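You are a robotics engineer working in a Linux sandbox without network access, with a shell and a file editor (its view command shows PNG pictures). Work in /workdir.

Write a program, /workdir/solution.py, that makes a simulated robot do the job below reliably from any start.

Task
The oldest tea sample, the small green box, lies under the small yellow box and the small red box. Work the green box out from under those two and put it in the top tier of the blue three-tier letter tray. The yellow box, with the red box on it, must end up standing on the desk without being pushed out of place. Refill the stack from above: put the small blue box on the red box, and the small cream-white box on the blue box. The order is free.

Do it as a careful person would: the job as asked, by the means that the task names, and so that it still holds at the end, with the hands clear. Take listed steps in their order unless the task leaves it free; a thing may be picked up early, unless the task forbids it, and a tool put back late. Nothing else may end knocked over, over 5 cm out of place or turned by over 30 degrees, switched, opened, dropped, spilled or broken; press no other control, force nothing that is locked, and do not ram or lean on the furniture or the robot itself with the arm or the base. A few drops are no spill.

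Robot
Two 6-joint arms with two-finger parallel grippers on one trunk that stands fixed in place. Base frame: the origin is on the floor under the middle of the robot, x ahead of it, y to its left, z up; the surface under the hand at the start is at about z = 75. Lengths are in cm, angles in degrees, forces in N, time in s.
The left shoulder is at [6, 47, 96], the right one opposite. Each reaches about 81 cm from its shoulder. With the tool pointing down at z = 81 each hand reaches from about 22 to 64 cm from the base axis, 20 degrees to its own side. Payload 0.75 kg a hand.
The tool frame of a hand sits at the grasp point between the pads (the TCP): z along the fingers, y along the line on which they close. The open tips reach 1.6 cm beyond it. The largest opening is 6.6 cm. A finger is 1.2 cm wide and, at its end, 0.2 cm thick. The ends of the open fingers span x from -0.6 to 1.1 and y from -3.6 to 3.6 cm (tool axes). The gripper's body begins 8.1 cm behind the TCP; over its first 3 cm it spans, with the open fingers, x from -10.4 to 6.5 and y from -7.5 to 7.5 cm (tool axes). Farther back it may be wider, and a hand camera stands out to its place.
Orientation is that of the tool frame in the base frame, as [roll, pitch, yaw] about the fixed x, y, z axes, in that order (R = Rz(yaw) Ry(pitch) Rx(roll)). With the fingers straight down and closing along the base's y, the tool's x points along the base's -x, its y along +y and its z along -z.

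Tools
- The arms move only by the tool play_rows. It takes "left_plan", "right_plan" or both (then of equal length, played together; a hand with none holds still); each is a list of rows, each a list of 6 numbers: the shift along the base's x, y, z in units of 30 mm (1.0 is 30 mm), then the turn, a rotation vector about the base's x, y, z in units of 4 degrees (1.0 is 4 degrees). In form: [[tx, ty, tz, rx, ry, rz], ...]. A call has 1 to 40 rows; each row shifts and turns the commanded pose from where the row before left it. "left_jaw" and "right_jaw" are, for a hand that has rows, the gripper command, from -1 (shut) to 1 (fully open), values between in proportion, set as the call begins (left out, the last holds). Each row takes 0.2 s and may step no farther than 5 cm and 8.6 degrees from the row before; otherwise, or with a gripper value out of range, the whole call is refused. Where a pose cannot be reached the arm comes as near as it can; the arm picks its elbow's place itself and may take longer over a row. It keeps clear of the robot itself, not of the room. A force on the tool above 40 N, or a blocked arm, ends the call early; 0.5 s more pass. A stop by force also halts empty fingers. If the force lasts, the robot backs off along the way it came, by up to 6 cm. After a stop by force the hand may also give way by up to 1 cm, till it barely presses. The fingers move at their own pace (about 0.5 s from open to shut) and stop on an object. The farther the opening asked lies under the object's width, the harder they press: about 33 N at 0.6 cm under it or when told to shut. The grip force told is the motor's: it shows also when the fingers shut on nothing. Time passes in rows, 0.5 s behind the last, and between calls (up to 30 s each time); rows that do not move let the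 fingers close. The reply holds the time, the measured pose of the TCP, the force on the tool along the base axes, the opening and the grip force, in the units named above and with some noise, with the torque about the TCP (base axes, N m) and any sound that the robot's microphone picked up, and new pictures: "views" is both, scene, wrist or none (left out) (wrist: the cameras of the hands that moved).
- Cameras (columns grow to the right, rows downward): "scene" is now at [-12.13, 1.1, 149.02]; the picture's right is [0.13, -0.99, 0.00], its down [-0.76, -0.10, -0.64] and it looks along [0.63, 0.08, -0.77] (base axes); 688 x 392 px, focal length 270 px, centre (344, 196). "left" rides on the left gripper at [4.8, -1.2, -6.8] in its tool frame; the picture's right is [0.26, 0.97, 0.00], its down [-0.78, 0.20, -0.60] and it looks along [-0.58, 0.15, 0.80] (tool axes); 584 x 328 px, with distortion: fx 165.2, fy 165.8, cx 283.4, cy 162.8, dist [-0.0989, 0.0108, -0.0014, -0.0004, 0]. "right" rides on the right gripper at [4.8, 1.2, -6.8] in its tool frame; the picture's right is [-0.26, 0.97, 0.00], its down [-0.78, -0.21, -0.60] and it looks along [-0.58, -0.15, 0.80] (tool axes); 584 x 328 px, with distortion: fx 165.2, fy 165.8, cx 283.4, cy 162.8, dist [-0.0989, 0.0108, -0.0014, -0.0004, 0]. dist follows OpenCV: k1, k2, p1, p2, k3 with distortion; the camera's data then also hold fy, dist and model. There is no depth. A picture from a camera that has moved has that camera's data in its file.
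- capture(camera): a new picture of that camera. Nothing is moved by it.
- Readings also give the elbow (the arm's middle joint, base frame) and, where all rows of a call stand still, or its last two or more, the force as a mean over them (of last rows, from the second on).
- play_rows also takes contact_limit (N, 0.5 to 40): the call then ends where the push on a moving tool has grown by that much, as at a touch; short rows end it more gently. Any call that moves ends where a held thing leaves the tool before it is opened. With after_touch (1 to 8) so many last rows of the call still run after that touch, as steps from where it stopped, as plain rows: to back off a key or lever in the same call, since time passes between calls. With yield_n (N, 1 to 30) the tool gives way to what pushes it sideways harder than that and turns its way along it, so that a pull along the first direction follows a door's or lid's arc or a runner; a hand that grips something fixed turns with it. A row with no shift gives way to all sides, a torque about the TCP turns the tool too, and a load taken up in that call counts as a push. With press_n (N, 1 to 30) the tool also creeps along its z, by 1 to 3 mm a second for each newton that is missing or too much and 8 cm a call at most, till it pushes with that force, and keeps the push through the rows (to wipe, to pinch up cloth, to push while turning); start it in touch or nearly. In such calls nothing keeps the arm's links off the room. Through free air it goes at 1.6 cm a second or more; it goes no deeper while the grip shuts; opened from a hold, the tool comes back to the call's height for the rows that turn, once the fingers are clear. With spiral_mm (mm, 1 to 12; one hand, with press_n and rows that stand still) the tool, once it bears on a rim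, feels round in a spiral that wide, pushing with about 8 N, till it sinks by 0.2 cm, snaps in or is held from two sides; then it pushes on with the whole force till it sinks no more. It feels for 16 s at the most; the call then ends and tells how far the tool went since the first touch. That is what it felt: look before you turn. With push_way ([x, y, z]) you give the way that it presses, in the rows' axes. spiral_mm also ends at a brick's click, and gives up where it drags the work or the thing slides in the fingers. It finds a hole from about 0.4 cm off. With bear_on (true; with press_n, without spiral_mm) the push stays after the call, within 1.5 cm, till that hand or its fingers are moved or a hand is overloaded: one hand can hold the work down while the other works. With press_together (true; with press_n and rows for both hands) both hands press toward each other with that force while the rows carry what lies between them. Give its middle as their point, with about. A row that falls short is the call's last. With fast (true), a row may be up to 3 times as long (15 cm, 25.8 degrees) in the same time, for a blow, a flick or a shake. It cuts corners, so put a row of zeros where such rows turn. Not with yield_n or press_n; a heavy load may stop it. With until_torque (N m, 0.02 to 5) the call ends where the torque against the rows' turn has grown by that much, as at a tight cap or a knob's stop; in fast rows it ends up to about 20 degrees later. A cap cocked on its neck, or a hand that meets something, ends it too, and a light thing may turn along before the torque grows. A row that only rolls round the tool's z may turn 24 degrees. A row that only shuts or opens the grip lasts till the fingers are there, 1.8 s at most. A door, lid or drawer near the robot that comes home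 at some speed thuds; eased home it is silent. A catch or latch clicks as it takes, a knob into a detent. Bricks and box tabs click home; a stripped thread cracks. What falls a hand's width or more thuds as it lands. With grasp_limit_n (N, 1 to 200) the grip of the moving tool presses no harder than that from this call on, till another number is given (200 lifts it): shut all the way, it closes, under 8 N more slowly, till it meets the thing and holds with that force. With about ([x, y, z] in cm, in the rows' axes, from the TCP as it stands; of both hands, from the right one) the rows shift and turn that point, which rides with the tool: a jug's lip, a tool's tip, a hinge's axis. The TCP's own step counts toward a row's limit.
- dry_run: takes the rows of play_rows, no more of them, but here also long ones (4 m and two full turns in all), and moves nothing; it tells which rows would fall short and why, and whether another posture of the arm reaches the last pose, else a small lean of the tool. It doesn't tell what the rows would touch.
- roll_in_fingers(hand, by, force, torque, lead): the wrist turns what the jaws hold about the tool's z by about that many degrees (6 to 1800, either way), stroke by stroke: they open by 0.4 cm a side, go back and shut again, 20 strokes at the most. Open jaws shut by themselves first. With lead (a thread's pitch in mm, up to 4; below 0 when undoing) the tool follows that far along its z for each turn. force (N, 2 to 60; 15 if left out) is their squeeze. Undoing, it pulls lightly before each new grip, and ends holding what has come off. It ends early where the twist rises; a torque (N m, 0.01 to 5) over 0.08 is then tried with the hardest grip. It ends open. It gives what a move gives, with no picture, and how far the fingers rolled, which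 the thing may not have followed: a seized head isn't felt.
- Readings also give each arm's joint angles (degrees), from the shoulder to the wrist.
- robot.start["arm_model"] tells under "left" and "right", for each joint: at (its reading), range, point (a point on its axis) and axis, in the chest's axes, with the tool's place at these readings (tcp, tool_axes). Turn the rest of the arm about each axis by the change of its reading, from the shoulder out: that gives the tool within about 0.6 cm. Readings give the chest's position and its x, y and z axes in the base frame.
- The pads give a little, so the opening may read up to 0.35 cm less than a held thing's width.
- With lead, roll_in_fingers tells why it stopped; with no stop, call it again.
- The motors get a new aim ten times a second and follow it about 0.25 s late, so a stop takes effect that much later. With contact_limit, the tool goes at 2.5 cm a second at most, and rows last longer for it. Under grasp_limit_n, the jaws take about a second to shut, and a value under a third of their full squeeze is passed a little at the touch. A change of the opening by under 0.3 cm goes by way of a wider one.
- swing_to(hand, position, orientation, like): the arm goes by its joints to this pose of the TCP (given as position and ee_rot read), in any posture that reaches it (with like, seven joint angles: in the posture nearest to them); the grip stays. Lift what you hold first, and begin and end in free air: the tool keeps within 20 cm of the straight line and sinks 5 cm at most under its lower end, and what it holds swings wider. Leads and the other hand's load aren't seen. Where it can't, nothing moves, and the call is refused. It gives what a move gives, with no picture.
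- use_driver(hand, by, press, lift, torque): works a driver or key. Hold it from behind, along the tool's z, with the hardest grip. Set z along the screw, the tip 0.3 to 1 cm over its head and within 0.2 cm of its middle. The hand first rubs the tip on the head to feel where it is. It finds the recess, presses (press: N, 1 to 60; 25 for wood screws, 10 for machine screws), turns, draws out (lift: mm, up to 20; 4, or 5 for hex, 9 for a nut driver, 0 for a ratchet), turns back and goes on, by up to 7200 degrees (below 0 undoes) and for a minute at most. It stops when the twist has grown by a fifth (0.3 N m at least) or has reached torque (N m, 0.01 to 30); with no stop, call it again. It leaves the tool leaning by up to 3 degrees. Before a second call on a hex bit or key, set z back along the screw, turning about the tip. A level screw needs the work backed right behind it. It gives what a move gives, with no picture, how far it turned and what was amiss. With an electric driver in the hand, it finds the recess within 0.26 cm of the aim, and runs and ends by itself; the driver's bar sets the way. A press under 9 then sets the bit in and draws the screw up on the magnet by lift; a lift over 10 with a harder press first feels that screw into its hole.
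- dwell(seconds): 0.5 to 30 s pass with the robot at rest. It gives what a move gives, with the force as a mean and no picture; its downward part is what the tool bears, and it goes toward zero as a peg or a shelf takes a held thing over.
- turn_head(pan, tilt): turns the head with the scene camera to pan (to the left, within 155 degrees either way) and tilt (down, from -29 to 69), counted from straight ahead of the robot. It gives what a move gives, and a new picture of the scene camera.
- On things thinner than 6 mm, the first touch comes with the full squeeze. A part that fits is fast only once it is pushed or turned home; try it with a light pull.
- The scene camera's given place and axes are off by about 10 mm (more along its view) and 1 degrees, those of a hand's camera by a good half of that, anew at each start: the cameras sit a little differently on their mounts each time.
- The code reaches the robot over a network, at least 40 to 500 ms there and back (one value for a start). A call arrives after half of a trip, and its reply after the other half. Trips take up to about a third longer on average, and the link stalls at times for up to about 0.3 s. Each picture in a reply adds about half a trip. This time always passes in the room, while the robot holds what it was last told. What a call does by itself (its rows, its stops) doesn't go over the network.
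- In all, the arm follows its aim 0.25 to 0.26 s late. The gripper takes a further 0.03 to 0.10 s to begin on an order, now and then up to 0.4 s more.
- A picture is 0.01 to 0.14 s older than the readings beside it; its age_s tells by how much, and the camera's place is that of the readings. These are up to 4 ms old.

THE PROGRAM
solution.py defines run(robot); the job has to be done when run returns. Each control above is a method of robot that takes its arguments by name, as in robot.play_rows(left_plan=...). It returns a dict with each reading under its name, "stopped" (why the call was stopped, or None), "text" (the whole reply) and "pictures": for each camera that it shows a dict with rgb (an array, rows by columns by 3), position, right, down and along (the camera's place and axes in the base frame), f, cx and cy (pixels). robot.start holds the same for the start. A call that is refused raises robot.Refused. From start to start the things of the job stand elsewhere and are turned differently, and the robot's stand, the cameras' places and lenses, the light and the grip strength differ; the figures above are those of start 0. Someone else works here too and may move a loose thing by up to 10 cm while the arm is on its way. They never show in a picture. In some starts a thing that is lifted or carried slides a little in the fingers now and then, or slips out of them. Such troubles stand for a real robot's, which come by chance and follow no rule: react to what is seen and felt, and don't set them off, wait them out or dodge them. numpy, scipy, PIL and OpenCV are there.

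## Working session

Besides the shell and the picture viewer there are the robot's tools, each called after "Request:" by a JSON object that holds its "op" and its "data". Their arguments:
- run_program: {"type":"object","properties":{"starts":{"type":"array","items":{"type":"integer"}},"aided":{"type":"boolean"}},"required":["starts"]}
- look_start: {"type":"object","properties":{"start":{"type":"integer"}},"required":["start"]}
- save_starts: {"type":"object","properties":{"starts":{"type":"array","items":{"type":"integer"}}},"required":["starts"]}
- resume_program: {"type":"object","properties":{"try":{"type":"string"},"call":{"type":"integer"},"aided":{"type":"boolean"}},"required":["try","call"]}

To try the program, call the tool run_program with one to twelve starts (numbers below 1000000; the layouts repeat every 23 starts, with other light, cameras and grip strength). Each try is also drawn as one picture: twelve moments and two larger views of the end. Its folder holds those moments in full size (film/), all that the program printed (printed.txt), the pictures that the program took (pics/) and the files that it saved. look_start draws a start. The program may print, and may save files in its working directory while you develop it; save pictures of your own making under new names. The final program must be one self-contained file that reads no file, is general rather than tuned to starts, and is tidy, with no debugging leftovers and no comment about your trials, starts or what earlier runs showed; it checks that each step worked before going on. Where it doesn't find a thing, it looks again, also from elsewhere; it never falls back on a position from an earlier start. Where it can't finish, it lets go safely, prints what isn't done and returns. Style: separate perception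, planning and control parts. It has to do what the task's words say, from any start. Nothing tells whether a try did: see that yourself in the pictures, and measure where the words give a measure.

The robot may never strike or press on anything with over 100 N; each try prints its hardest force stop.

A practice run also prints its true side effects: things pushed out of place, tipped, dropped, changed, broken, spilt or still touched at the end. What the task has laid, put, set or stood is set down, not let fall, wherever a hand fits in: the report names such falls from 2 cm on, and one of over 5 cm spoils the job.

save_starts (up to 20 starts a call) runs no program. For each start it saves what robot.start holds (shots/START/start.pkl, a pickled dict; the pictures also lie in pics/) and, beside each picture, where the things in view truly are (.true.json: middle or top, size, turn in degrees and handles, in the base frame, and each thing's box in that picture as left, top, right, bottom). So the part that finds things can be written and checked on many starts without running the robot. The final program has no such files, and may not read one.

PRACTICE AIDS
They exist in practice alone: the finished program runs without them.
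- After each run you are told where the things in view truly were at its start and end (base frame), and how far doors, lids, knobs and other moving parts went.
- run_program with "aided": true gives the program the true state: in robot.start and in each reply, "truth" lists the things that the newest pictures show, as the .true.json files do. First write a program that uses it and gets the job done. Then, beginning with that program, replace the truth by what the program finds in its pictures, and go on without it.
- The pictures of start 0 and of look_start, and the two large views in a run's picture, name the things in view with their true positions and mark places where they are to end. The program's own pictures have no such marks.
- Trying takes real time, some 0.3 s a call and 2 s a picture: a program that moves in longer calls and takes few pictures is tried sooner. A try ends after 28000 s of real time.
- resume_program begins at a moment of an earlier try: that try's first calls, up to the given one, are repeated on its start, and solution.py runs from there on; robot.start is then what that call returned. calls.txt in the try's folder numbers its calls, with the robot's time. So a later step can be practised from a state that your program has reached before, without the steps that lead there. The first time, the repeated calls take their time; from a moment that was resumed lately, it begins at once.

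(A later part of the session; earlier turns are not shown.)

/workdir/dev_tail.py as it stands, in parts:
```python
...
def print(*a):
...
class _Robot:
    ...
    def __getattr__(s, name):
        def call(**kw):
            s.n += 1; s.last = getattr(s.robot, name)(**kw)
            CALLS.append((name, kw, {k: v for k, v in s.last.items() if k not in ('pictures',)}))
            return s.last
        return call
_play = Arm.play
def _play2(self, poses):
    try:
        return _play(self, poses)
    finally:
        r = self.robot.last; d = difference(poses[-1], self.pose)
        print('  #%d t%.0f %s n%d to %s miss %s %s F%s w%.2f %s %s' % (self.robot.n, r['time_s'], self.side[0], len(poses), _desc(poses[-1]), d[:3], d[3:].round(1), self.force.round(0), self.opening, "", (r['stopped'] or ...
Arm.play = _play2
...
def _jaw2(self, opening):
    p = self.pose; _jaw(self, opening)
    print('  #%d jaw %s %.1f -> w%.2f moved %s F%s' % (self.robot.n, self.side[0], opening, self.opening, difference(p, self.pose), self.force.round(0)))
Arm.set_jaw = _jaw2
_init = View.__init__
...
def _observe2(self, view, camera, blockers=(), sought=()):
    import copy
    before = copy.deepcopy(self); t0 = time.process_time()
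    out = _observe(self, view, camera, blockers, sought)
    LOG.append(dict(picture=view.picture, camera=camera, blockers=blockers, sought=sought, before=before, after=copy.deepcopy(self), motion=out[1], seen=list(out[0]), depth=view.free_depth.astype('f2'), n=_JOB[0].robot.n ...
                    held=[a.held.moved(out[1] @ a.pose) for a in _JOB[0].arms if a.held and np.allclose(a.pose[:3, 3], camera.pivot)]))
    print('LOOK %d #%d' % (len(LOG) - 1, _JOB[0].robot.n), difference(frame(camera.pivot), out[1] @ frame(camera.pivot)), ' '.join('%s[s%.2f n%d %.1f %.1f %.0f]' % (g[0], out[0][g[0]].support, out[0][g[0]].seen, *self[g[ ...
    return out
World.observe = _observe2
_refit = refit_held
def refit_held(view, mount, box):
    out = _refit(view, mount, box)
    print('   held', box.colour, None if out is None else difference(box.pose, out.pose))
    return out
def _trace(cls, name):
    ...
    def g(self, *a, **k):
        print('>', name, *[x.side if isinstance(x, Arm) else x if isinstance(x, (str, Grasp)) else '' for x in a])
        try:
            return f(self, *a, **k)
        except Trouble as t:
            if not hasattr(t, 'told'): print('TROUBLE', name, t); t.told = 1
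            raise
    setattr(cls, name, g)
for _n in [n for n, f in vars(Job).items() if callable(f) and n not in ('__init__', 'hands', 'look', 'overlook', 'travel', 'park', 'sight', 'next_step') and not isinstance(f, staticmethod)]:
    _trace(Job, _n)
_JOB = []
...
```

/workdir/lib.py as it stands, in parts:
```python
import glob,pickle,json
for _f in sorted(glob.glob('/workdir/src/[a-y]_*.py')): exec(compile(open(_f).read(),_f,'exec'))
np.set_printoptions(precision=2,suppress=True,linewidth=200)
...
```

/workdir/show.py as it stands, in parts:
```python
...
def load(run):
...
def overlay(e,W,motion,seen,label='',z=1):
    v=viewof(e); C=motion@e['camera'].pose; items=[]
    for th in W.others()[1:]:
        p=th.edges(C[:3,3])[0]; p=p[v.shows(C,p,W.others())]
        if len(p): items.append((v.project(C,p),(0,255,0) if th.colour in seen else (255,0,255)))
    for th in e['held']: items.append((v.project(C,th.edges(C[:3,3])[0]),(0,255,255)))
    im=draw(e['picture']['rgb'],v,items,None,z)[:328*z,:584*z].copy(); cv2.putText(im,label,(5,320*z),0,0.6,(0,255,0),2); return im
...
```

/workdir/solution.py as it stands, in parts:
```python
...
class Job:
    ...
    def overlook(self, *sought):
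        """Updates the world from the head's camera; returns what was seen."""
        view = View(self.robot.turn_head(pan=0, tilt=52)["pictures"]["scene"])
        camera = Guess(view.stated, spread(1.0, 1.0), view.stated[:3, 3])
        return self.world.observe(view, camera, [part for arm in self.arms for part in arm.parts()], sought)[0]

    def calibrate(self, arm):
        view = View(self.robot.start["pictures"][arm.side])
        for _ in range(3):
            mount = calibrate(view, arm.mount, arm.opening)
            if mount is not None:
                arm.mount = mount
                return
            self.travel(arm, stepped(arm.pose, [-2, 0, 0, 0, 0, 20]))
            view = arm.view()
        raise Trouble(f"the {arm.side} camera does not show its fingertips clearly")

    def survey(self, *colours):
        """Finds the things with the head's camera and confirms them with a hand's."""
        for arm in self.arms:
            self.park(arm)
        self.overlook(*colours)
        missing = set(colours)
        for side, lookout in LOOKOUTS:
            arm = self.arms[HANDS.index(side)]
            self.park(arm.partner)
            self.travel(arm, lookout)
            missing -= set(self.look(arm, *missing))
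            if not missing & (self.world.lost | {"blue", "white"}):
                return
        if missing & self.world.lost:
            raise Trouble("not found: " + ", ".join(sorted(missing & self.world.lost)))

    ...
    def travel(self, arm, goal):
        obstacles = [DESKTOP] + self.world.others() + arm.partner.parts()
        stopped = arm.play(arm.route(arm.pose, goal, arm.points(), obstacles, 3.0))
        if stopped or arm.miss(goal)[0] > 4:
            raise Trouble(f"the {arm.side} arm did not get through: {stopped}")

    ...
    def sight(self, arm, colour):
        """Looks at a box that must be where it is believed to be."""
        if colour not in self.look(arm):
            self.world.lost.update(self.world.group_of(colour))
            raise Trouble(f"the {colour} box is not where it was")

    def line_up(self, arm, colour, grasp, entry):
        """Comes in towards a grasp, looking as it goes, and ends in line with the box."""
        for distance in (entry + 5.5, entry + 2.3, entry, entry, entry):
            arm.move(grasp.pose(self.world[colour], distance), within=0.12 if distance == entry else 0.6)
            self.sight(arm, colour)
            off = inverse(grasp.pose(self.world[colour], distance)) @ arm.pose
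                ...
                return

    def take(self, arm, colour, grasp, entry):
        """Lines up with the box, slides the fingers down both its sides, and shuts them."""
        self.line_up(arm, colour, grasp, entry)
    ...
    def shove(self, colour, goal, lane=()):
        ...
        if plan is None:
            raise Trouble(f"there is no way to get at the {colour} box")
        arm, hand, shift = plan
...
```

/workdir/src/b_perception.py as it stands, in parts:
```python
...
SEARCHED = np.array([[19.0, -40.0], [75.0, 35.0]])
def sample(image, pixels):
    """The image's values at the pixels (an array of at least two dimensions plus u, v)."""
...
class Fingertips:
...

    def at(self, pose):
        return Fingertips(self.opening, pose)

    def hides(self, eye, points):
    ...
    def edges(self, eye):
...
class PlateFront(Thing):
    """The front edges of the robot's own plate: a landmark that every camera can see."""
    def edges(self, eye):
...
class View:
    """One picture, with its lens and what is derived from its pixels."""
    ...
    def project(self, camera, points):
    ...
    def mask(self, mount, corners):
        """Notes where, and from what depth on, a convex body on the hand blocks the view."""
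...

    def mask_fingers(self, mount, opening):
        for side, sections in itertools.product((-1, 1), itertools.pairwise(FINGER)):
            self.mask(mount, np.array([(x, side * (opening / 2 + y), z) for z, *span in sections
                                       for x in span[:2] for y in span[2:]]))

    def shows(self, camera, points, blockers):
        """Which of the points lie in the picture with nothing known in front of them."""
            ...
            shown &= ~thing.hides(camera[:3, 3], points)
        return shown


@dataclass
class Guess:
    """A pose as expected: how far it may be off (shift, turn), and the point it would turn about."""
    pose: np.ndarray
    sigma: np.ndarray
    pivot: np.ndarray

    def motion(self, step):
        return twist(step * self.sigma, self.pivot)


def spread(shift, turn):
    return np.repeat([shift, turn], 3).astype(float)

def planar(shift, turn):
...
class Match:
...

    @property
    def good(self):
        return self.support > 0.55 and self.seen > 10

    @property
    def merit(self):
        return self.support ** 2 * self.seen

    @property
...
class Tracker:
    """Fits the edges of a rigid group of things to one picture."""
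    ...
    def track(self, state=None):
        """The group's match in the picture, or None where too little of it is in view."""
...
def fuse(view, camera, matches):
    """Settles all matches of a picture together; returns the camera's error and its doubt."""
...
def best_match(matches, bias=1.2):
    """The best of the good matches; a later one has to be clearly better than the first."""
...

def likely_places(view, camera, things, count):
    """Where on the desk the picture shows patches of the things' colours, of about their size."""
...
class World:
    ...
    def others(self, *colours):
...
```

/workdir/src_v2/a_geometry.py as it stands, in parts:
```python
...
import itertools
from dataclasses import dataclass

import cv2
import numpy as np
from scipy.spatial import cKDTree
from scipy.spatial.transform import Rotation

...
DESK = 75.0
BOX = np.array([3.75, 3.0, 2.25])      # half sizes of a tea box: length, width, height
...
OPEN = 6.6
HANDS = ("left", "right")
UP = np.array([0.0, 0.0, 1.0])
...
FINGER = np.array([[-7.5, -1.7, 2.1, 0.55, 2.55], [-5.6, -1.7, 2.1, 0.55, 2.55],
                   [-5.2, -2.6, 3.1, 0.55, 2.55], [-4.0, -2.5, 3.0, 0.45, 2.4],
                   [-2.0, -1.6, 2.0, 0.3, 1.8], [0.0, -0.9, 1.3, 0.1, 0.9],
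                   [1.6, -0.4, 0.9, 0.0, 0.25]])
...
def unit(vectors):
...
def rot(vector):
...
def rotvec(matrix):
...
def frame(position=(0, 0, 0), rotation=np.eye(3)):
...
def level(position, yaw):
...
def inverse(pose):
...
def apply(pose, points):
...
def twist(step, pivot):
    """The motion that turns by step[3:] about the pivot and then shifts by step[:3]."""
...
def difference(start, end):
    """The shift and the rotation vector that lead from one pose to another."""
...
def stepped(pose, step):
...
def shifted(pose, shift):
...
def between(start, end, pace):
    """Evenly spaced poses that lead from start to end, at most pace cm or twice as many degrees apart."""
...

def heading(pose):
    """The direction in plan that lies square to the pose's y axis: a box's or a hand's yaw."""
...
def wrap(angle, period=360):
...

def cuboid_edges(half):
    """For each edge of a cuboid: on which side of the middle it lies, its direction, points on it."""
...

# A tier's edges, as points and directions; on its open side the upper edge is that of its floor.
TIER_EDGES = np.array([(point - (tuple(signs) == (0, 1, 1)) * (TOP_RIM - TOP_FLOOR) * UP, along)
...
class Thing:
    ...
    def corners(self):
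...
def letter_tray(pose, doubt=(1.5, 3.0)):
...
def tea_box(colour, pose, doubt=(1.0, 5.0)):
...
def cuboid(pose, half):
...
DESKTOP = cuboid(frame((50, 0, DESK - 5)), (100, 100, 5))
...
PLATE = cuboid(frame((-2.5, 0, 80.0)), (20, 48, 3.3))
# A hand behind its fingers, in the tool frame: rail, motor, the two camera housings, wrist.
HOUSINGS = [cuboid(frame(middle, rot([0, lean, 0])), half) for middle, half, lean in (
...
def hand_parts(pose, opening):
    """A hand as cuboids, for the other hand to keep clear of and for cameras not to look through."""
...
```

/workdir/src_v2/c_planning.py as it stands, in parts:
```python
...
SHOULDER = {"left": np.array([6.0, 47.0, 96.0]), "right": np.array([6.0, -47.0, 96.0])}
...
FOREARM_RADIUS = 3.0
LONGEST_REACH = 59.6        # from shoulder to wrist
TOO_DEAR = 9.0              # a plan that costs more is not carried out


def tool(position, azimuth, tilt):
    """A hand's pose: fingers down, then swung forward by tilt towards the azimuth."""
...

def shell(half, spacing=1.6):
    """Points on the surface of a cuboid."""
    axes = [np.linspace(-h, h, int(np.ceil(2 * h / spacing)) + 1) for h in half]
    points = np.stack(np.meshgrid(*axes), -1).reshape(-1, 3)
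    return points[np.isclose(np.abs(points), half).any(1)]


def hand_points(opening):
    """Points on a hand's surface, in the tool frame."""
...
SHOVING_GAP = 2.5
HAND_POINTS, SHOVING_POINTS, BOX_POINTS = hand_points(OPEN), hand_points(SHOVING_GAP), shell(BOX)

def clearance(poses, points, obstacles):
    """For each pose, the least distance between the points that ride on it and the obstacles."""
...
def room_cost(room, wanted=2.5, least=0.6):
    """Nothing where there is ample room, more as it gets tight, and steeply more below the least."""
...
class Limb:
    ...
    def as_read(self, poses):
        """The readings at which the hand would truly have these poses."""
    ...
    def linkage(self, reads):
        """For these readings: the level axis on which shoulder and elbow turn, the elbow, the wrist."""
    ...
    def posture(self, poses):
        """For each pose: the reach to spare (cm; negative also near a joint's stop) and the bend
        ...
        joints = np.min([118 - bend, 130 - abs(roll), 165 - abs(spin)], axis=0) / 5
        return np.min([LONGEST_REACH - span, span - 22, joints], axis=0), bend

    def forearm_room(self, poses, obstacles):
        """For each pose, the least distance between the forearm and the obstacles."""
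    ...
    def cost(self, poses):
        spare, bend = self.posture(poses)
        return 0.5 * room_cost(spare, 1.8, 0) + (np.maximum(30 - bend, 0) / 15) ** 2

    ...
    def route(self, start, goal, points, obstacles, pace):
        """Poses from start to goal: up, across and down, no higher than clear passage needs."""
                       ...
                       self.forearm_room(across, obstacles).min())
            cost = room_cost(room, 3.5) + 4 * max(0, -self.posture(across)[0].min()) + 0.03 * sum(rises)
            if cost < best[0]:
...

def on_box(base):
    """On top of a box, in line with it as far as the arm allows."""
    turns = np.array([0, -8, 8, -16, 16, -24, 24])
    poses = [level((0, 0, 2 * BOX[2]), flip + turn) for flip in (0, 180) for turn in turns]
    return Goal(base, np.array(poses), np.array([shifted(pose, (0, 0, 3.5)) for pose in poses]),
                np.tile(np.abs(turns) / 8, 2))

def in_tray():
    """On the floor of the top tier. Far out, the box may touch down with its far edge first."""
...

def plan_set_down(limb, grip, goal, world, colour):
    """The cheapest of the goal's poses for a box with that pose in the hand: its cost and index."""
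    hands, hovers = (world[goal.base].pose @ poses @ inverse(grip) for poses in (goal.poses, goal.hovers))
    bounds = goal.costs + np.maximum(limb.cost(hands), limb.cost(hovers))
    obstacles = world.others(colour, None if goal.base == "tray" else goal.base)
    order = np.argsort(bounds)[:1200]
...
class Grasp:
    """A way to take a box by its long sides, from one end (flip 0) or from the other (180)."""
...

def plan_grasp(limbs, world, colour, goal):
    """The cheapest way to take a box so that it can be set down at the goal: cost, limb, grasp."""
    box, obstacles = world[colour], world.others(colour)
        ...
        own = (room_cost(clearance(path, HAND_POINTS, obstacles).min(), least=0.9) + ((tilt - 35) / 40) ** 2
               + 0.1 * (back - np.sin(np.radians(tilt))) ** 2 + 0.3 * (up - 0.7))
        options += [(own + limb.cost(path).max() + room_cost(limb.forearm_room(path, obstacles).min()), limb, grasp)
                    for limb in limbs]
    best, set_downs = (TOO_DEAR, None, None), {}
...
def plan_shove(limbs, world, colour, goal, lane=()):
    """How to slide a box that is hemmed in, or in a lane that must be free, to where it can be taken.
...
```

```bash
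cd /workdir && cp -r src src_v3 && python3 - <<'E'
import re
def sub(path, old, new):
    s=open(path).read(); assert s.count(old)==1,(path,old,s.count(old)); open(path,'w').write(s.replace(old,new))
A='src/a_geometry.py'; B='src/b_perception.py'; C='src/c_planning.py'; D='src/d_control.py'
sub(A,'''from dataclasses import dataclass
''','''from dataclasses import dataclass
from functools import partial
''')
sub(A,'from scipy.spatial import cKDTree\n','')
sub(A,'''def heading(pose):''','''def offset(pose, back, side, up):
    """The pose shifted backwards, to the left and up, as seen along its own heading."""
    return shifted(pose, rot([0, 0, heading(pose)]) @ (-back, side, up))


def heading(pose):''')
sub(A,'''def cuboid_edges(half):''','''def shell(half, spacing=1.6):
    """Points on the surface of a cuboid."""
    axes = [np.linspace(-h, h, int(np.ceil(2 * h / spacing)) + 1) for h in half]
    points = np.stack(np.meshgrid(*axes), -1).reshape(-1, 3)
    return points[np.isclose(np.abs(points), half).any(1)]


def cuboid_edges(half):''')
sub(A,'''# A tier's edges, as points''','''BOX_POINTS = shell(BOX)
# A tier's edges, as points''')
sub(A,'''    def at(self, pose):
        return type(self)''','''    @property
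    def levels(self):
        """The heights of its foot and of the face on which something else could stand."""
        middle, half = self.parts[0]
        return self.place[2] + middle[2] + half[2] * np.array([-1, 1])

    def at(self, pose):
        return type(self)''')
sub(A,'''# A hand behind its fingers''','''# The space to the left of the stack where the desk's other things lie, relative to the stack's foot.
CLUTTER = cuboid(frame((14, 34.3, 4.0)), (15.5, 20, 6.2))
# A hand behind its fingers''')

# ---- perception
sub(B,'''    def mask_fingers(self, mount, opening):
        for side, sections in itertools.product((-1, 1), itertools.pairwise(FINGER)):
            self.mask(mount, np.array([(x, side * (opening / 2 + y), z) for z, *span in sections
                                       for x in span[:2] for y in span[2:]]))
''','''    def mask_hand(self, mount, opening, boxes=()):
        """Notes anew where the fingers, and the boxes in them, block the view."""
        self.free_depth[:] = 1e3
        for side, sections in itertools.product((-1, 1), itertools.pairwise(FINGER)):
            self.mask(mount, np.array([(x, side * (opening / 2 + y), z) for z, *span in sections
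                                       for x in span[:2] for y in span[2:]]))
        for box in boxes:
            self.mask(mount, box.corners())
''')
sub(B,'''        return shown

''','''        return shown

    def extent(self, camera, thing, blockers):
        """How many pixels across the part of the thing would be that such a picture shows."""
        middle, half = thing.parts[0]
        points = apply(thing.pose, middle + shell(half, half.min() / 1.5))
        pixels = self.project(camera, points[self.shows(camera, points, blockers + [thing])])
        return np.sqrt(cv2.contourArea(cv2.convexHull(pixels.astype(np.float32)))) if len(pixels) > 2 else 0.0

''')
s=open(B).read()
i=s.index('def likely_places'); s=s[:i]+'''def likely_places(view, camera, things, support):
    """Where on the support the picture shows patches of the things' colours, of about their size."""
    height = support.levels[1]
    grid = np.stack(np.meshgrid(*(np.arange(*span, 0.5) for span in SEARCHED.T), [height]), -1)[:, :, 0]
    towards = camera[:3, 3] - np.r_[SEARCHED.mean(0), height]
    foot = np.r_[things[0].place[:2], things[0].levels[0]]
    score = 1.0
    for thing in things:
        eye = thing.place + towards
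        points = thing.edges(eye)[0]
        points = points[~np.any([other.hides(eye, points) for other in things], axis=0)]
        local = apply(inverse(camera), grid + points.mean(0) - foot)
        fit = sample(view.pure[thing.colour], view.pixels(local)) * (local[..., 2] > 1)
        size = 2 * thing.parts[0][1][:2].min()
        score = score * np.maximum(cv2.GaussianBlur(fit, (0, 0), size / 2)
                                   - 0.7 * cv2.GaussianBlur(fit, (0, 0), size * 1.5), 0)
    score *= support.distance(grid - 0.1 * UP) < 0
    peaks = (score == cv2.dilate(score, np.ones((7, 7)))) & (score > 0.04 ** len(things))
    return grid[peaks][np.argsort(-score[peaks])[:5]]


def locate(view, camera, things, supports, blockers):
    """Searches the tops of the supports for a group of things; returns the best match, or None."""
    first = things[0]
    foot = level((*first.place[:2], first.levels[0]), heading(first.pose))
    places = [place for support in supports for place in likely_places(view, camera.pose, things, support)]
    matches = []
    for place, yaw in itertools.product(places, range(0, first.period, 45)):
        guess = Guess(level(place, yaw) @ inverse(foot), planar(1 + first.parts[0][1][:2].min() / 4, 15), place)
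        moved = [thing.moved(guess.pose) for thing in things]
        matches.append(Tracker(view, camera, moved, guess, blockers).track())
    return best_match(matches, bias=1)


def refit_load(view, mount, boxes):
    """The boxes in a hand, given in the tool frame, as the picture shows them: they may have slid."""
    camera = Guess(mount, spread(0.03, 0.15), mount[:3, 3])
    match = None
    for slack, state in ((1, np.zeros(12)), (1, None), (3, None), (3, None)):
        slide = Guess(np.eye(4), np.array([0.5 * slack, 0.1, 0.5 * slack, 1, 5 * slack, 1]), 0.5 * UP)
        match = best_match([match, Tracker(view, camera, boxes, slide).track(state)], bias=1.1)
        if match and match.support > 0.85:
            break
    return [box.moved(match.motion) for box in boxes] if match else boxes


class World:
    """What is known of the things that stand on the desk, by colour."""

    def __init__(self):
        self.fixed = [PLATE]    # what is in the way but isn't looked for
        self.things = {}
        self.groups = []        # colours of the things that stand together, from the bottom up
        self.lost = set()       # colours of the things that weren't seen where they are believed to be

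    def __getitem__(self, colour):
        return self.things[colour]

    def add(self, thing, on=None):
        self.things[thing.colour] = thing
        if on:
            self.group_of(on).append(thing.colour)
        else:
            self.groups.append([thing.colour])

    def add_pile(self, colours, pose, doubt):
        """Adds boxes that stand squarely on one another, the lowest at that pose."""
        for tier, colour in enumerate(colours):
            self.add(tea_box(colour, shifted(pose, 2 * BOX[2] * tier * UP), doubt), colours[0] if tier else None)

    def remove(self, colour):
        self.group_of(colour).remove(colour)
        self.groups = [group for group in self.groups if group]
        return self.things.pop(colour)

    def having(self, thing):
        """The world as it would be with that thing moved there."""
        world = copy.deepcopy(self)
        world.things[thing.colour] = thing
        return world

    def group_of(self, colour):
        return next(group for group in self.groups if colour in group)

    def above(self, colour):
        """The colours of the boxes that stand on that one, from the bottom up."""
        group = self.group_of(colour)
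        return group[group.index(colour) + 1:]

    def under(self, colour):
        """The colour of the thing that bears a box's middle; None for the desk."""
        foot = self[colour].place - (BOX[2] + 0.2) * UP
        return next((thing.colour for thing in self.placed(colour) if thing.distance(foot) < 0), None)

    def regroup(self):
        """Groups the boxes anew by what they are seen to stand on."""
        found = sorted(self.placed(), key=lambda thing: thing.place[2])
        for thing in found:
            base = self.under(thing.colour)
            self.add(self.remove(thing.colour), None if base == "tray" else base)

    def placed(self, *colours):
        """The things whose place is known, but for those named."""
        return [thing for colour, thing in self.things.items() if colour not in self.lost.union(colours)]

    def obstacles(self, *colours):
        """All that a hand must keep clear of, but for the things named."""
        return self.fixed + [thing for colour, thing in self.things.items() if colour not in colours]

    def tracks(self, view, camera, group, blockers, slack):
        """Fits of a group about where it is believed to be; that way round comes first."""
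        things = [self[colour] for colour in group]
        place = things[0].place
        for turn in range(0, things[0].period, 180):
            guess = Guess(twist(np.r_[0, 0, 0, turn * UP], place), slack * planar(*things[0].doubt), place)
            tracker = Tracker(view, camera, [thing.moved(guess.pose) for thing in things], guess, blockers)
            if len(tracker.edges(np.zeros(12))[1]) >= 12:
                yield tracker.track()
                if slack > 1:
                    yield tracker.track(np.zeros(12))

    def seek(self, view, camera, group, blockers):
        """The fit of a group anywhere on the desk or, failing that, on top of something else."""
        things = [self[colour] for colour in group]
        tops = [thing for thing in self.placed(*group) if not self.above(thing.colour) and "tray" not in group]
        return locate(view, camera, things, [DESKTOP], blockers) or locate(view, camera, things, tops, blockers)

    def observe(self, view, camera, hands=(), sought=()):
        """Updates the things from one picture. The sought ones may be anywhere.

        Returns the colours seen, the camera's error and the doubt that is left about it."""
        plate = Tracker(view, camera, [PlateFront("dark", PLATE.pose, PLATE.parts)],
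                        Guess(np.eye(4), planar(0.2, 0.2), PLATE.place), [*self.placed(), *hands]).track()
        found = {(): plate} if plate and plate.good else {}
        groups = {tuple(group): [PLATE, *self.placed(*group), *hands] for group in self.groups}
        for group, blockers in groups.items():
            if group[0] not in self.lost and (match := best_match(self.tracks(view, camera, group, blockers, 1))):
                found[group] = match
        motion, doubt = fuse(view, camera, found.values())
        # What was seen has told where the camera is, which helps with what was not.
        known = Guess(motion @ camera.pose, np.maximum(doubt, camera.sigma / 3), camera.pivot)
        for group, blockers in groups.items():
            match, wanted = found.get(group), set(group) & set(sought)
            if (wanted or group[0] not in self.lost) and (not match or match.support < 0.8):
                match = best_match([match, *self.tracks(view, known, group, blockers, 2.5)])
            if wanted and (not match or match.support < 0.75):
                match = best_match([match, self.seek(view, known, group, blockers)], bias=1.5)
            if match:
                found[group] = match
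        motion, doubt = fuse(view, camera, found.values())
        for group, match in found.items():
            away = np.linalg.norm(match.group.pivot[:2] - camera.pose[:2, 3]) + camera.pose[2, 3] - DESK
            self.lost -= set(group)
            for colour in group:
                self.things[colour] = self[colour].moved(match.motion)
                self[colour].doubt = (max(*match.doubt[:2], 0.2 + 0.008 * away),
                                      max(match.doubt[5], 1 + 0.03 * away))
        seen = {colour: match for group, match in found.items() for colour in group if colour not in match.missing}
        return seen, motion, doubt
'''
open(B,'w').write(s)

# ---- planning
sub(C,'''def shell(half, spacing=1.6):
    """Points on the surface of a cuboid."""
    axes = [np.linspace(-h, h, int(np.ceil(2 * h / spacing)) + 1) for h in half]
    points = np.stack(np.meshgrid(*axes), -1).reshape(-1, 3)
    return points[np.isclose(np.abs(points), half).any(1)]


''','')
sub(C,'HAND_POINTS, SHOVING_POINTS, BOX_POINTS = hand_points(OPEN), hand_points(SHOVING_GAP), shell(BOX)','HAND_POINTS, SHOVING_POINTS = hand_points(OPEN), hand_points(SHOVING_GAP)')
sub(C,'''LONGEST_REACH = 59.6        # from shoulder to wrist
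''','''LONGEST_REACH = 59.6        # from shoulder to wrist
LOWEST_ELBOW = 101.3        # the shoulder's joint ends there
''')
sub(C,'''        return np.min([LONGEST_REACH - span, span - 22, joints], axis=0), bend''','''        return np.min([LONGEST_REACH - span, span - 22, elbow[:, 2] - LOWEST_ELBOW, joints], axis=0), bend''')
sub(C,'''        spare, bend = self.posture(poses)
        return 0.5 * room_cost(spare, 1.8, 0) + (np.maximum(30 - bend, 0) / 15) ** 2''','''        """For each pose, how awkward it is for the arm."""
        spare, bend = self.posture(poses)
        return (0.5 * room_cost(spare, 1.8, 0) + (np.maximum(5 - spare, 0) / 5) ** 2
                + (np.maximum(30 - bend, 0) / 15) ** 2)''')
sub(C,'''            cost = room_cost(room, 3.5) + 4 * max(0, -self.posture(across)[0].min()) + 0.03 * sum(rises)''','''            overreach = max(0, -self.posture([first] * (rises[0] > 0) + across)[0].min())
            cost = room_cost(room, 3.5) + 4 * overreach + 0.03 * sum(rises)''')
s=open(C).read()
i=s.index('@dataclass\nclass Goal'); j=s.index('def on_box')
s=s[:i]+'''@dataclass
class Goal:
    """Where a box may be set down: its poses on a base (None for the desk), and their costs."""
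    base: str
    poses: np.ndarray
    hovers: np.ndarray      # the box's pose just before each set-down
    costs: np.ndarray

    def origin(self, world):
        return world[self.base].pose if self.base else np.eye(4)


'''+s[j:]
s=s.replace('''def plan_set_down(''','''def on_desk(world, colour, keep_free):
    """On a free part of the desk, from which the box is easily taken up again."""
    middle = np.array([37.0, world["tray"].place[1] - 10, DESK + BOX[2]])
    ways = itertools.product(range(-10, 11, 2), range(-4, 21, 2), (-20, 0, 20, 160, 180, 200))
    poses = np.array([level(middle + (x, y, 0), yaw) for x, y, yaw in ways])
    room = clearance(poses, BOX_POINTS, world.obstacles(colour) + keep_free)
    costs = room_cost(room, 6.0, 2.5) / 4 + np.linalg.norm(poses[:, :3, 3] - middle, axis=1) / 20
    return Goal(None, poses, frame(3.5 * UP) @ poses, costs)


def plan_set_down(''')
s=s.replace('''(world[goal.base].pose @ poses @ inverse(grip)''','''(goal.origin(world) @ poses @ inverse(grip)''')
s=s.replace('''return Goal(base, np.array(poses), np.array([shifted(pose, (0, 0, 3.5)) for pose in poses]),
                np.tile(np.abs(turns) / 8, 2))''','''return Goal(base, poses, frame(3.5 * UP) @ poses, np.tile(np.abs(turns) / 8, 2))''')
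s=s.replace('''poses = [level((0, 0, 2 * BOX[2]), flip + turn) for flip in (0, 180) for turn in turns]''','''poses = np.array([level((0, 0, 2 * BOX[2]), flip + turn) for flip in (0, 180) for turn in turns])''')
s=s.replace('world.others(','world.obstacles(')
s=s.replace('''def plan_grasp(limbs, world, colour, goal):
    """The cheapest way to take a box so that it can be set down at the goal: cost, limb, grasp."""''','''def plan_grasp(limbs, world, colour, goal, failed=()):
    """The cheapest way to take a box so that it can be set down at the goal: cost, limb, grasp.

    Grasps that are turned like one of the failed poses of a hand cost more."""''')
s=s.replace('''               + 0.1 * (back - np.sin(np.radians(tilt))) ** 2 + 0.3 * (up - 0.7))
''','''               + 0.1 * (back - np.sin(np.radians(tilt))) ** 2 + 0.3 * (up - 0.7)
               + sum(np.linalg.norm(difference(pose, path[0])[3:]) < 15 for pose in failed))
''')
s+='''

def plan_vantages(limb, pose, nearest, points, obstacles, merit):
    """Three poses behind the given one from which a hand may look, the best first."""
    ways = np.array(list(itertools.product(nearest + np.arange(0, 10, 3), (-6, 0, 6), (0, 3))))
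    poses = np.array([offset(pose, *way) for way in ways])
    room = np.minimum(clearance(poses, points, obstacles), limb.forearm_room(poses, obstacles))
    costs = (limb.cost(poses) + room_cost(room, 2.5, 1.0) + 0.1 * np.linalg.norm(ways, axis=1)
             + 0.2 * np.maximum(-10 - poses[:, 1, 3], 0) - [merit(pose) for pose in poses])
    for _ in range(3):
        best = costs.argmin()
        yield poses[best]
        costs += 3 * (np.linalg.norm(ways - ways[best], axis=1) < 5)
'''
open(C,'w').write(s)
E
cat > src/d_control.py <<'E'


# ======================================================================================
# Control
# ======================================================================================

ROW = np.repeat([3.0, 4.0], 3)      # what 1.0 in a row stands for
STILL = [0.0] * 6
SOFTNESS = np.array([0.39, 0.2])    # degrees by which shoulder and elbow trail their aim for each N m
SQUEEZE = 15.0                      # N; the fingers' full force can crush a box


class Trouble(Exception):
    """A step did not work out."""


class Slipped(Trouble):
    """What a hand held has left it."""

    def __init__(self, arm):
        super().__init__(f"the {arm.held.colour} box slipped out of the {arm.side} hand")
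        self.arm = arm


class Arm(Limb):
    """One arm. Its poses are true ones, as far as its camera has told them from its readings."""

    def __init__(self, robot, side):
        super().__init__(side)
        self.robot = robot
        self.partner = None
        self.note(robot.start)
        self.view = View(robot.start["pictures"][side])     # its camera's latest picture
        self.mount = inverse(self.read) @ self.view.stated
        self.calibrated = False
        self.doubt = spread(0.7, 3.0)
        self.load = []      # the box in the fingers and any that stands on it, in the tool frame

    def note(self, reply):
        turn = Rotation.from_euler("xyz", reply[self.side + "_ee_rot"], degrees=True)
        self.read = frame(reply[self.side + "_position"], turn.as_matrix())
        self.opening = reply[self.side + "_width"]
        self.force = np.array(reply.get(self.side + "_mean force", reply[self.side + "_wrist_force"]))

    @property
    def pose(self):
        return frame(self.read[:3, 3] + self.error[:3], self.read[:3, :3] @ rot(self.error[3:]))

    @property
    def held(self):
        return self.load[0] if self.load else None

    @property
    def gripping(self):
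        return 2 * BOX[1] - 0.7 < self.opening < 2 * BOX[1] + 0.25

    def holding_at(self, pose):
        """The hand's pose that gives the held box this pose."""
        return pose @ inverse(self.held.pose)

    def parts(self):
        return hand_parts(self.pose, self.opening) + [box.moved(self.pose) for box in self.load]

    def points(self):
        return np.vstack([HAND_POINTS] + [apply(box.pose, BOX_POINTS) for box in self.load])

    def miss(self, target):
        """How far the hand is from the target: distance and angle."""
        step = difference(self.pose, target)
        return np.linalg.norm(step[:3]), np.linalg.norm(step[3:])

    # ---- its camera

    def snap(self):
        self.view = View(self.send([STILL] * 2, views="wrist")["pictures"][self.side])

    def camera(self):
        return Guess(self.pose @ self.mount, self.doubt, self.pose[:3, 3])

    def correct(self, motion, doubt):
        """Takes in what a picture has told of the hand's true pose."""
        pose = motion @ self.pose
        self.error = np.r_[pose[:3, 3] - self.read[:3, 3], rotvec(self.read[:3, :3].T @ pose[:3, :3])]
        self.doubt = np.maximum(doubt, spread(0.1, 0.4))

    # ---- friction: shoulder and elbow stay put till their aim leads them by enough

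    def angles(self, read):
        axis, elbow, wrist = self.linkage(read)
        links = np.array([elbow - SHOULDER[self.side], wrist - elbow])
        upper, fore = np.degrees(np.arctan2(links @ np.cross(axis, UP), links[:, 2]))
        return np.array([upper, fore - upper])

    def lead(self):
        """How far the aims of shoulder and elbow now lead them, as their torques tell."""
        axis, elbow, wrist = self.linkage(self.read)
        return -SOFTNESS * (np.cross(wrist - [SHOULDER[self.side], elbow], self.force) @ axis) / 100

    def lead_needed(self, read, turn):
        """The lead at which shoulder and elbow turn on that way."""
        reach = np.linalg.norm((self.linkage(read)[2] - SHOULDER[self.side])[:2])
        return SOFTNESS * np.where(turn > 0, (0.6 + 0.03 * reach, 1.4), (-0.8 - 0.06 * reach, -1.9))

    def aim(self, read, lead):
        """The command that leads the joints by so much; never one that would stretch the arm straight."""
        axis, elbow, _ = self.linkage(read)
        shoulder, elbow = (twist(np.r_[0, 0, 0, angle * axis], pivot)
                           for angle, pivot in zip(lead, (SHOULDER[self.side], elbow)))
        aim = shoulder @ elbow @ read
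        out = self.linkage(aim)[2] - SHOULDER[self.side]
        return shifted(aim, unit(out) * min(0, LONGEST_REACH + 0.4 - np.linalg.norm(out)))

    # ---- moving

    def send(self, rows, **options):
        try:
            reply = self.robot.play_rows(**{self.side + "_plan": rows}, **options)
        except self.robot.Refused as refusal:
            raise Trouble(f"the {self.side} arm refused a move: {refusal}") from None
        for arm in (self, self.partner):
            arm.note(reply)
        for arm in (self, self.partner):
            if arm.load and not arm.gripping:
                raise Slipped(arm)
        return reply

    def follow(self, aims, **options):
        """Plays the steps between the aims; returns whether they were stopped early."""
        rows = [(difference(*pair) / ROW).tolist() for pair in itertools.pairwise(aims)] + [STILL] * 2
        for first in range(0, len(rows), 40):
            reply = self.send(rows[first:first + 40], **options)
            if reply["stopped"] or "out of reach" in reply["text"]:
                self.send([STILL] * 3)
                return True
        return False

    def play(self, poses):
        """Moves through the poses, counting from where the hand is and making up for friction.

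        Returns whether it was stopped early."""
        path, lead = [self.read] + list(self.as_read(poses)), self.lead()
        aims = [self.aim(self.read, lead)]
        for before, after in itertools.pairwise(path):
            turn = self.angles(after) - self.angles(before)
            last, lead = lead, np.where(np.abs(turn) > 0.06, self.lead_needed(after, turn), lead)
            if np.abs(lead - last).max() > 0.4:
                aims.append(self.aim(before, lead))
            aims.append(self.aim(after, lead))
            step = difference(before, after)
            growth = spread(0.02, 0.07) * (np.linalg.norm(step[:3]) + np.linalg.norm(step[3:]) / 2)
            self.doubt = np.minimum(self.doubt + growth, spread(0.7, 3.0))
        return self.follow(aims)

    def move(self, target, pace=2.0, within=0.3, tries=3):
        """Moves straight to the target and makes up what the soft joints leave short."""
        stops = 0
        for _ in range(tries):
            stops += self.play(between(self.pose, target, pace))
            distance, angle = self.miss(target)
            if stops > 1 or (distance < within and angle < 6 * within):
                return

    def feel_to(self, target, within=0.25):
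        """Moves to the target in stages so short that the soft joints can't press hard on anything.

        Returns False where something holds the hand back."""
        stages = between(self.pose, target, 1.9)
        for stage in stages:
            self.move(stage, pace=0.6, within=within if stage is stages[-1] else 0.45, tries=2)
            if self.miss(stage)[0] > 0.75:
                return False
        return True

    def touch_down(self, target):
        """Sinks a little past the target, till something bears the hand; returns whether it does."""
        for depth in (0.4, 0.9, 1.4):
            self.move(shifted(target, -depth * UP), pace=0.4, tries=1)
            if self.pose[2, 3] > target[2, 3] - depth + 0.25:
                return True
        return False

    def slide(self, shift, force):
        """Moves over a level surface while pressing down on it."""
        path = [self.read] + between(self.read, shifted(self.read, shift), 0.4)
        self.follow(path, press_n=force, push_way=[0, 0, -1])

    def relax(self):
        """Stops pressing on whatever the hand bears on."""
        self.follow([self.aim(self.read, self.lead()), self.read])

    def set_jaw(self, opening):
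        self.send([STILL] * 6, grasp_limit_n=SQUEEZE, **{self.side + "_jaw": 2 * opening / OPEN - 1})
E
cat > src/e_task.py <<'E'


# ======================================================================================
# The job
# ======================================================================================

# What each box is to stand on in the end, in the order of work; None is the stack's place on the desk.
BASES = {"green": "tray", "yellow": None, "red": "yellow", "blue": "red", "white": "blue"}
PARKED = {"left": tool((32, 31, 107), 0, 0), "right": tool((30, -33, 107), 0, 0)}
LOOKOUTS = [("right", tool((34, -9, 101), 0, -5)), ("right", tool((36, -16, 99), 50, 15)),
            ("right", tool((25, 3, 99), 0, 45)), ("right", tool((50, -7, 108), 25, 45)),
            ("left", tool((34, 8, 103), -40, 15))]
HOLD = Grasp(0, -10, -1.8, 1.7, 0)      # of the yellow box, from above, astride the red one
PULL = Grasp(0, 50, 2.5, 1.7, 4)        # of the green box, from the front
EASE = np.array([2.5, 0, 1.8])          # how far the upper boxes are eased off the green one
# The green box's way out from under them, first along the desk and then up: shift and yaw.
WAY_OUT = [level((0, 0, 0.35), 0), level((0, 3, 0.35), 4), level((0, 7.8, 0.35), 14)]
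WAY_UP = [level((-0.3, 8.3, 4.8), 17), level((-5, 8.3, 8.3), 17)]
MOST_STEPS, MOST_TROUBLES = 60, 14


class Job:
    def __init__(self, robot):
        self.robot = robot
        self.arms = self.holder, self.puller = [Arm(robot, side) for side in HANDS]
        self.holder.partner, self.puller.partner = self.puller, self.holder
        self.world = World()
        for pile in (("green", "yellow", "red"), ("blue",), ("white",)):
            self.world.add_pile(pile, frame((0, 0, DESK + BOX[2])), (1.0, 5.0))
        self.world.add(letter_tray(frame((0, 0, DESK))))
        self.world.lost = set(self.world.things)
        self.home = None        # the pose of the stack's lowest box
        self.done = {"red"}     # boxes that were seen to stand where they belong
        self.checked = False    # whether all was looked over since the last box was set down
        self.failed_grasps = {colour: [] for colour in BASES}

    # ---- looking

    def look(self, arm, *sought):
        """Updates the hand, its load and the world from the hand's camera; returns what was seen."""
        arm.snap()
        if arm.load:
            arm.view.mask_hand(arm.mount, arm.opening)
            arm.load = refit_load(arm.view, arm.mount, arm.load)
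        arm.view.mask_hand(arm.mount, arm.opening, arm.load)
        seen, motion, doubt = self.world.observe(arm.view, arm.camera(), arm.partner.parts(), sought)
        arm.correct(motion, doubt)
        return set(seen)

    def overlook(self, *sought):
        """Updates the world from the head's camera; returns what was seen."""
        view = View(self.robot.turn_head(pan=0, tilt=52)["pictures"]["scene"])
        camera = Guess(view.stated, spread(1.0, 1.0), view.stated[:3, 3])
        return set(self.world.observe(view, camera, self.holder.parts() + self.puller.parts(), sought)[0])

    def sight(self, arm, colour):
        """Looks at a box that must be where it is believed to be."""
        if colour not in self.look(arm):
            self.world.lost.update(self.world.group_of(colour))
            raise Trouble(f"the {colour} box is not seen where it was")

    def looks_at(self, arm, colours, pose, nearest):
        """Looks at these things from one vantage behind the pose after another, yielding what is seen."""
        def merit(hand):
            return min(arm.view.extent(hand @ arm.mount, self.world[colour], [PLATE] + self.world.placed(colour))
                       for colour in colours) ** 0.5

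        arm.view.mask_hand(arm.mount, arm.opening, arm.load)
        for vantage in plan_vantages(arm, pose, nearest, arm.points(), self.obstacles(arm),
                                     lambda hand: min(merit(hand), 6)):
            self.travel(arm, vantage)
            yield self.look(arm)

    def calibrate(self, arm):
        """Finds the camera's true place on the hand; against another background if need be."""
        mount = calibrate(arm.view, arm.mount, arm.opening)
        if mount is None:
            arm.move(stepped(arm.pose, [1, 2 * np.sign(arm.pose[1, 3]), 0, 0, 0, 15]), tries=1)
            arm.snap()
            raise Trouble(f"the {arm.side} camera does not show its fingertips clearly")
        arm.mount, arm.calibrated = mount, True

    def search(self, colours):
        """Looks for these things with the head's camera, and then closer with the hands'."""
        world, unsure = self.world, set(colours)
        for arm in self.arms:
            if not arm.load:
                self.park(arm)
        far_off = {colour for colour in unsure - world.lost if world.under(colour) == "tray"} | {"tray"}
        unseen = unsure - self.overlook(*unsure)
        for side, lookout in LOOKOUTS:
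            arm = self.arms[HANDS.index(side)]
            if arm.load or not unseen | (unsure - far_off):
                continue
            if not arm.partner.load:
                self.park(arm.partner)
            if clearance([lookout], HAND_POINTS, self.obstacles(arm))[0] > 2:
                self.travel(arm, lookout)
                seen = self.look(arm, *unsure)
                unseen, unsure = unseen - seen, unsure - seen
        if unseen:
            world.lost |= unseen
            for colour in sorted(unseen) if self.home is not None else ():
                world.add(world.remove(colour))
            raise Trouble("not found: " + ", ".join(sorted(unseen)))
        world.regroup()
        if self.home is None:
            self.home = level(world["green"].place, wrap(heading(world["green"].pose), 180))
            world.fixed.append(CLUTTER.moved(frame(self.home[:3, 3])))
        self.done -= {colour for colour in world.things if colour in BASES and not self.stands_right(colour, 2)}

    def stands_right(self, colour, leniency=1):
        """Whether the box, as last seen, stands where it belongs."""
        base = BASES[colour]
        if self.world.under(colour) != base or base == "tray":
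            return self.world.under(colour) == base
        off = inverse(self.world[base].pose if base else self.home) @ self.world[colour].pose
        return np.linalg.norm(off[:2, 3]) < 1.5 * leniency and abs(wrap(heading(off), 180)) < (30 if base else 15)

    def check(self):
        self.search(self.world.things)
        self.checked = True

    # ---- moving

    def obstacles(self, arm):
        return [DESKTOP] + self.world.obstacles() + arm.partner.parts()

    def travel(self, arm, goal):
        """Takes the hand to about that pose, round or over what is in the way."""
        for _ in range(3):
            stopped = arm.play(arm.route(arm.pose, goal, arm.points(), self.obstacles(arm), 3.0))
            if arm.miss(goal)[0] < (2 if stopped else 4):
                return
        raise Trouble(f"the {arm.side} arm did not get through")

    def park(self, arm):
        if arm.miss(PARKED[arm.side])[0] > 4:
            self.travel(arm, PARKED[arm.side])

    def withdraw(self, arm):
        """Opens the hand and lifts it from around whatever stands between its fingers."""
        if arm.opening < OPEN - 0.2:
            arm.set_jaw(OPEN)
        for _ in range(3):
            arm.move(offset(arm.pose, 0.3, 0, 3.5), pace=1.0, tries=1)

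    def line_up(self, arm, colour, grasp, entry):
        """Comes in towards a grasp, looking as it goes, and ends in line with the box."""
        for distance in (entry + 5.5, entry + 2.3, entry, entry, entry):
            arm.move(grasp.pose(self.world[colour], distance), within=0.12 if distance == entry else 0.6)
            self.sight(arm, colour)
            off = inverse(grasp.pose(self.world[colour], distance)) @ arm.pose
            if distance == entry and abs(off[1, 3]) < 0.12 and np.linalg.norm(rotvec(off[:3, :3])) < 2:
                return

    def take(self, arm, colour, grasp):
        """Lines up with the box, slides the fingers down both its sides, and shuts them."""
        world = self.world
        pile = [colour] + world.above(colour)
        entry = grasp.entry((2 * len(pile) - 1) * BOX[2])
        self.line_up(arm, colour, grasp, entry)
        box = world[colour]
        if arm.feel_to(grasp.pose(box)):
            arm.set_jaw(0)
        if not arm.gripping:
            arm.set_jaw(OPEN)
            arm.move(grasp.pose(box, entry + 3), pace=1.0, tries=2)
            world[world.group_of(colour)[0]].doubt = (1.0, 8.0)
            raise Trouble(f"the fingers did not get round the {colour} box")
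        # The fingers have centred and squared the box; its depth and pitch are as they were.
        grip = inverse(arm.pose) @ box.pose @ level((0, 0, 0), grasp.flip)
        pitch = rotvec(grip[:3, :3] @ grasp.grip()[:3, :3].T)[1]
        grip = frame(grip[:3, 3] * (1, 0, 1), rot([0, pitch, 0]) @ grasp.grip()[:3, :3])
        into_hand = grip @ inverse(box.pose @ level((0, 0, 0), grasp.flip))
        arm.load = [world.remove(member).moved(into_hand) for member in pile]
        arm.load[0] = arm.held.at(grip)
        self.done.discard(colour)

    def release(self, arm, pose, doubt):
        """Counts the hand's load as standing on its own again, at about that pose."""
        self.world.add_pile([box.colour for box in arm.load], pose, doubt)
        arm.load, self.checked = [], False

    def lower(self, arm, rest, height):
        """Lowers the held box till it stands at the pose, on a face that high, and lets go of it."""
        above, target = arm.pose, arm.holding_at(rest)
        if not (arm.feel_to(shifted(target, UP), within=0.2) and arm.touch_down(target)):
            arm.move(above, pace=1.0, tries=2)
            raise Trouble(f"the {arm.held.colour} box did not touch down where it should")
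        arm.relax()
        self.release(arm, level((*rest[:2, 3], height + BOX[2]), heading(rest)), (0.5, 3.0))
        arm.set_jaw(OPEN)

    def inspect(self, arm, colour):
        """Makes sure that a box which was just set down stands where it belongs."""
        base = BASES[colour]
        wanted = {colour, *self.world.above(colour)} | ({base} - {None, "tray"})
        for seen in self.looks_at(arm, wanted, arm.pose, 4):
            if wanted <= seen and self.stands_right(colour):
                self.world.regroup()
                self.done.add(colour)
                return
        self.world.lost |= {colour, *self.world.above(colour)}
        raise Trouble(f"the {colour} box is not seen where it was set down")

    def lose_load(self, arm):
        """Notes that the hand's load has fallen, most likely straight down."""
        pose, colours = arm.pose @ arm.held.pose, [box.colour for box in arm.load]
        self.release(arm, level((*pose[:2, 3], DESK + BOX[2]), heading(pose)), (1.5, 10.0))
        self.world.lost.update(colours)
        other = arm.partner
        if other.load and (other.pose @ other.held.pose)[2, 3] < DESK + BOX[2] + 1:
            self.lose_load(other)

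    # ---- the steps

    def face_front(self, colour):
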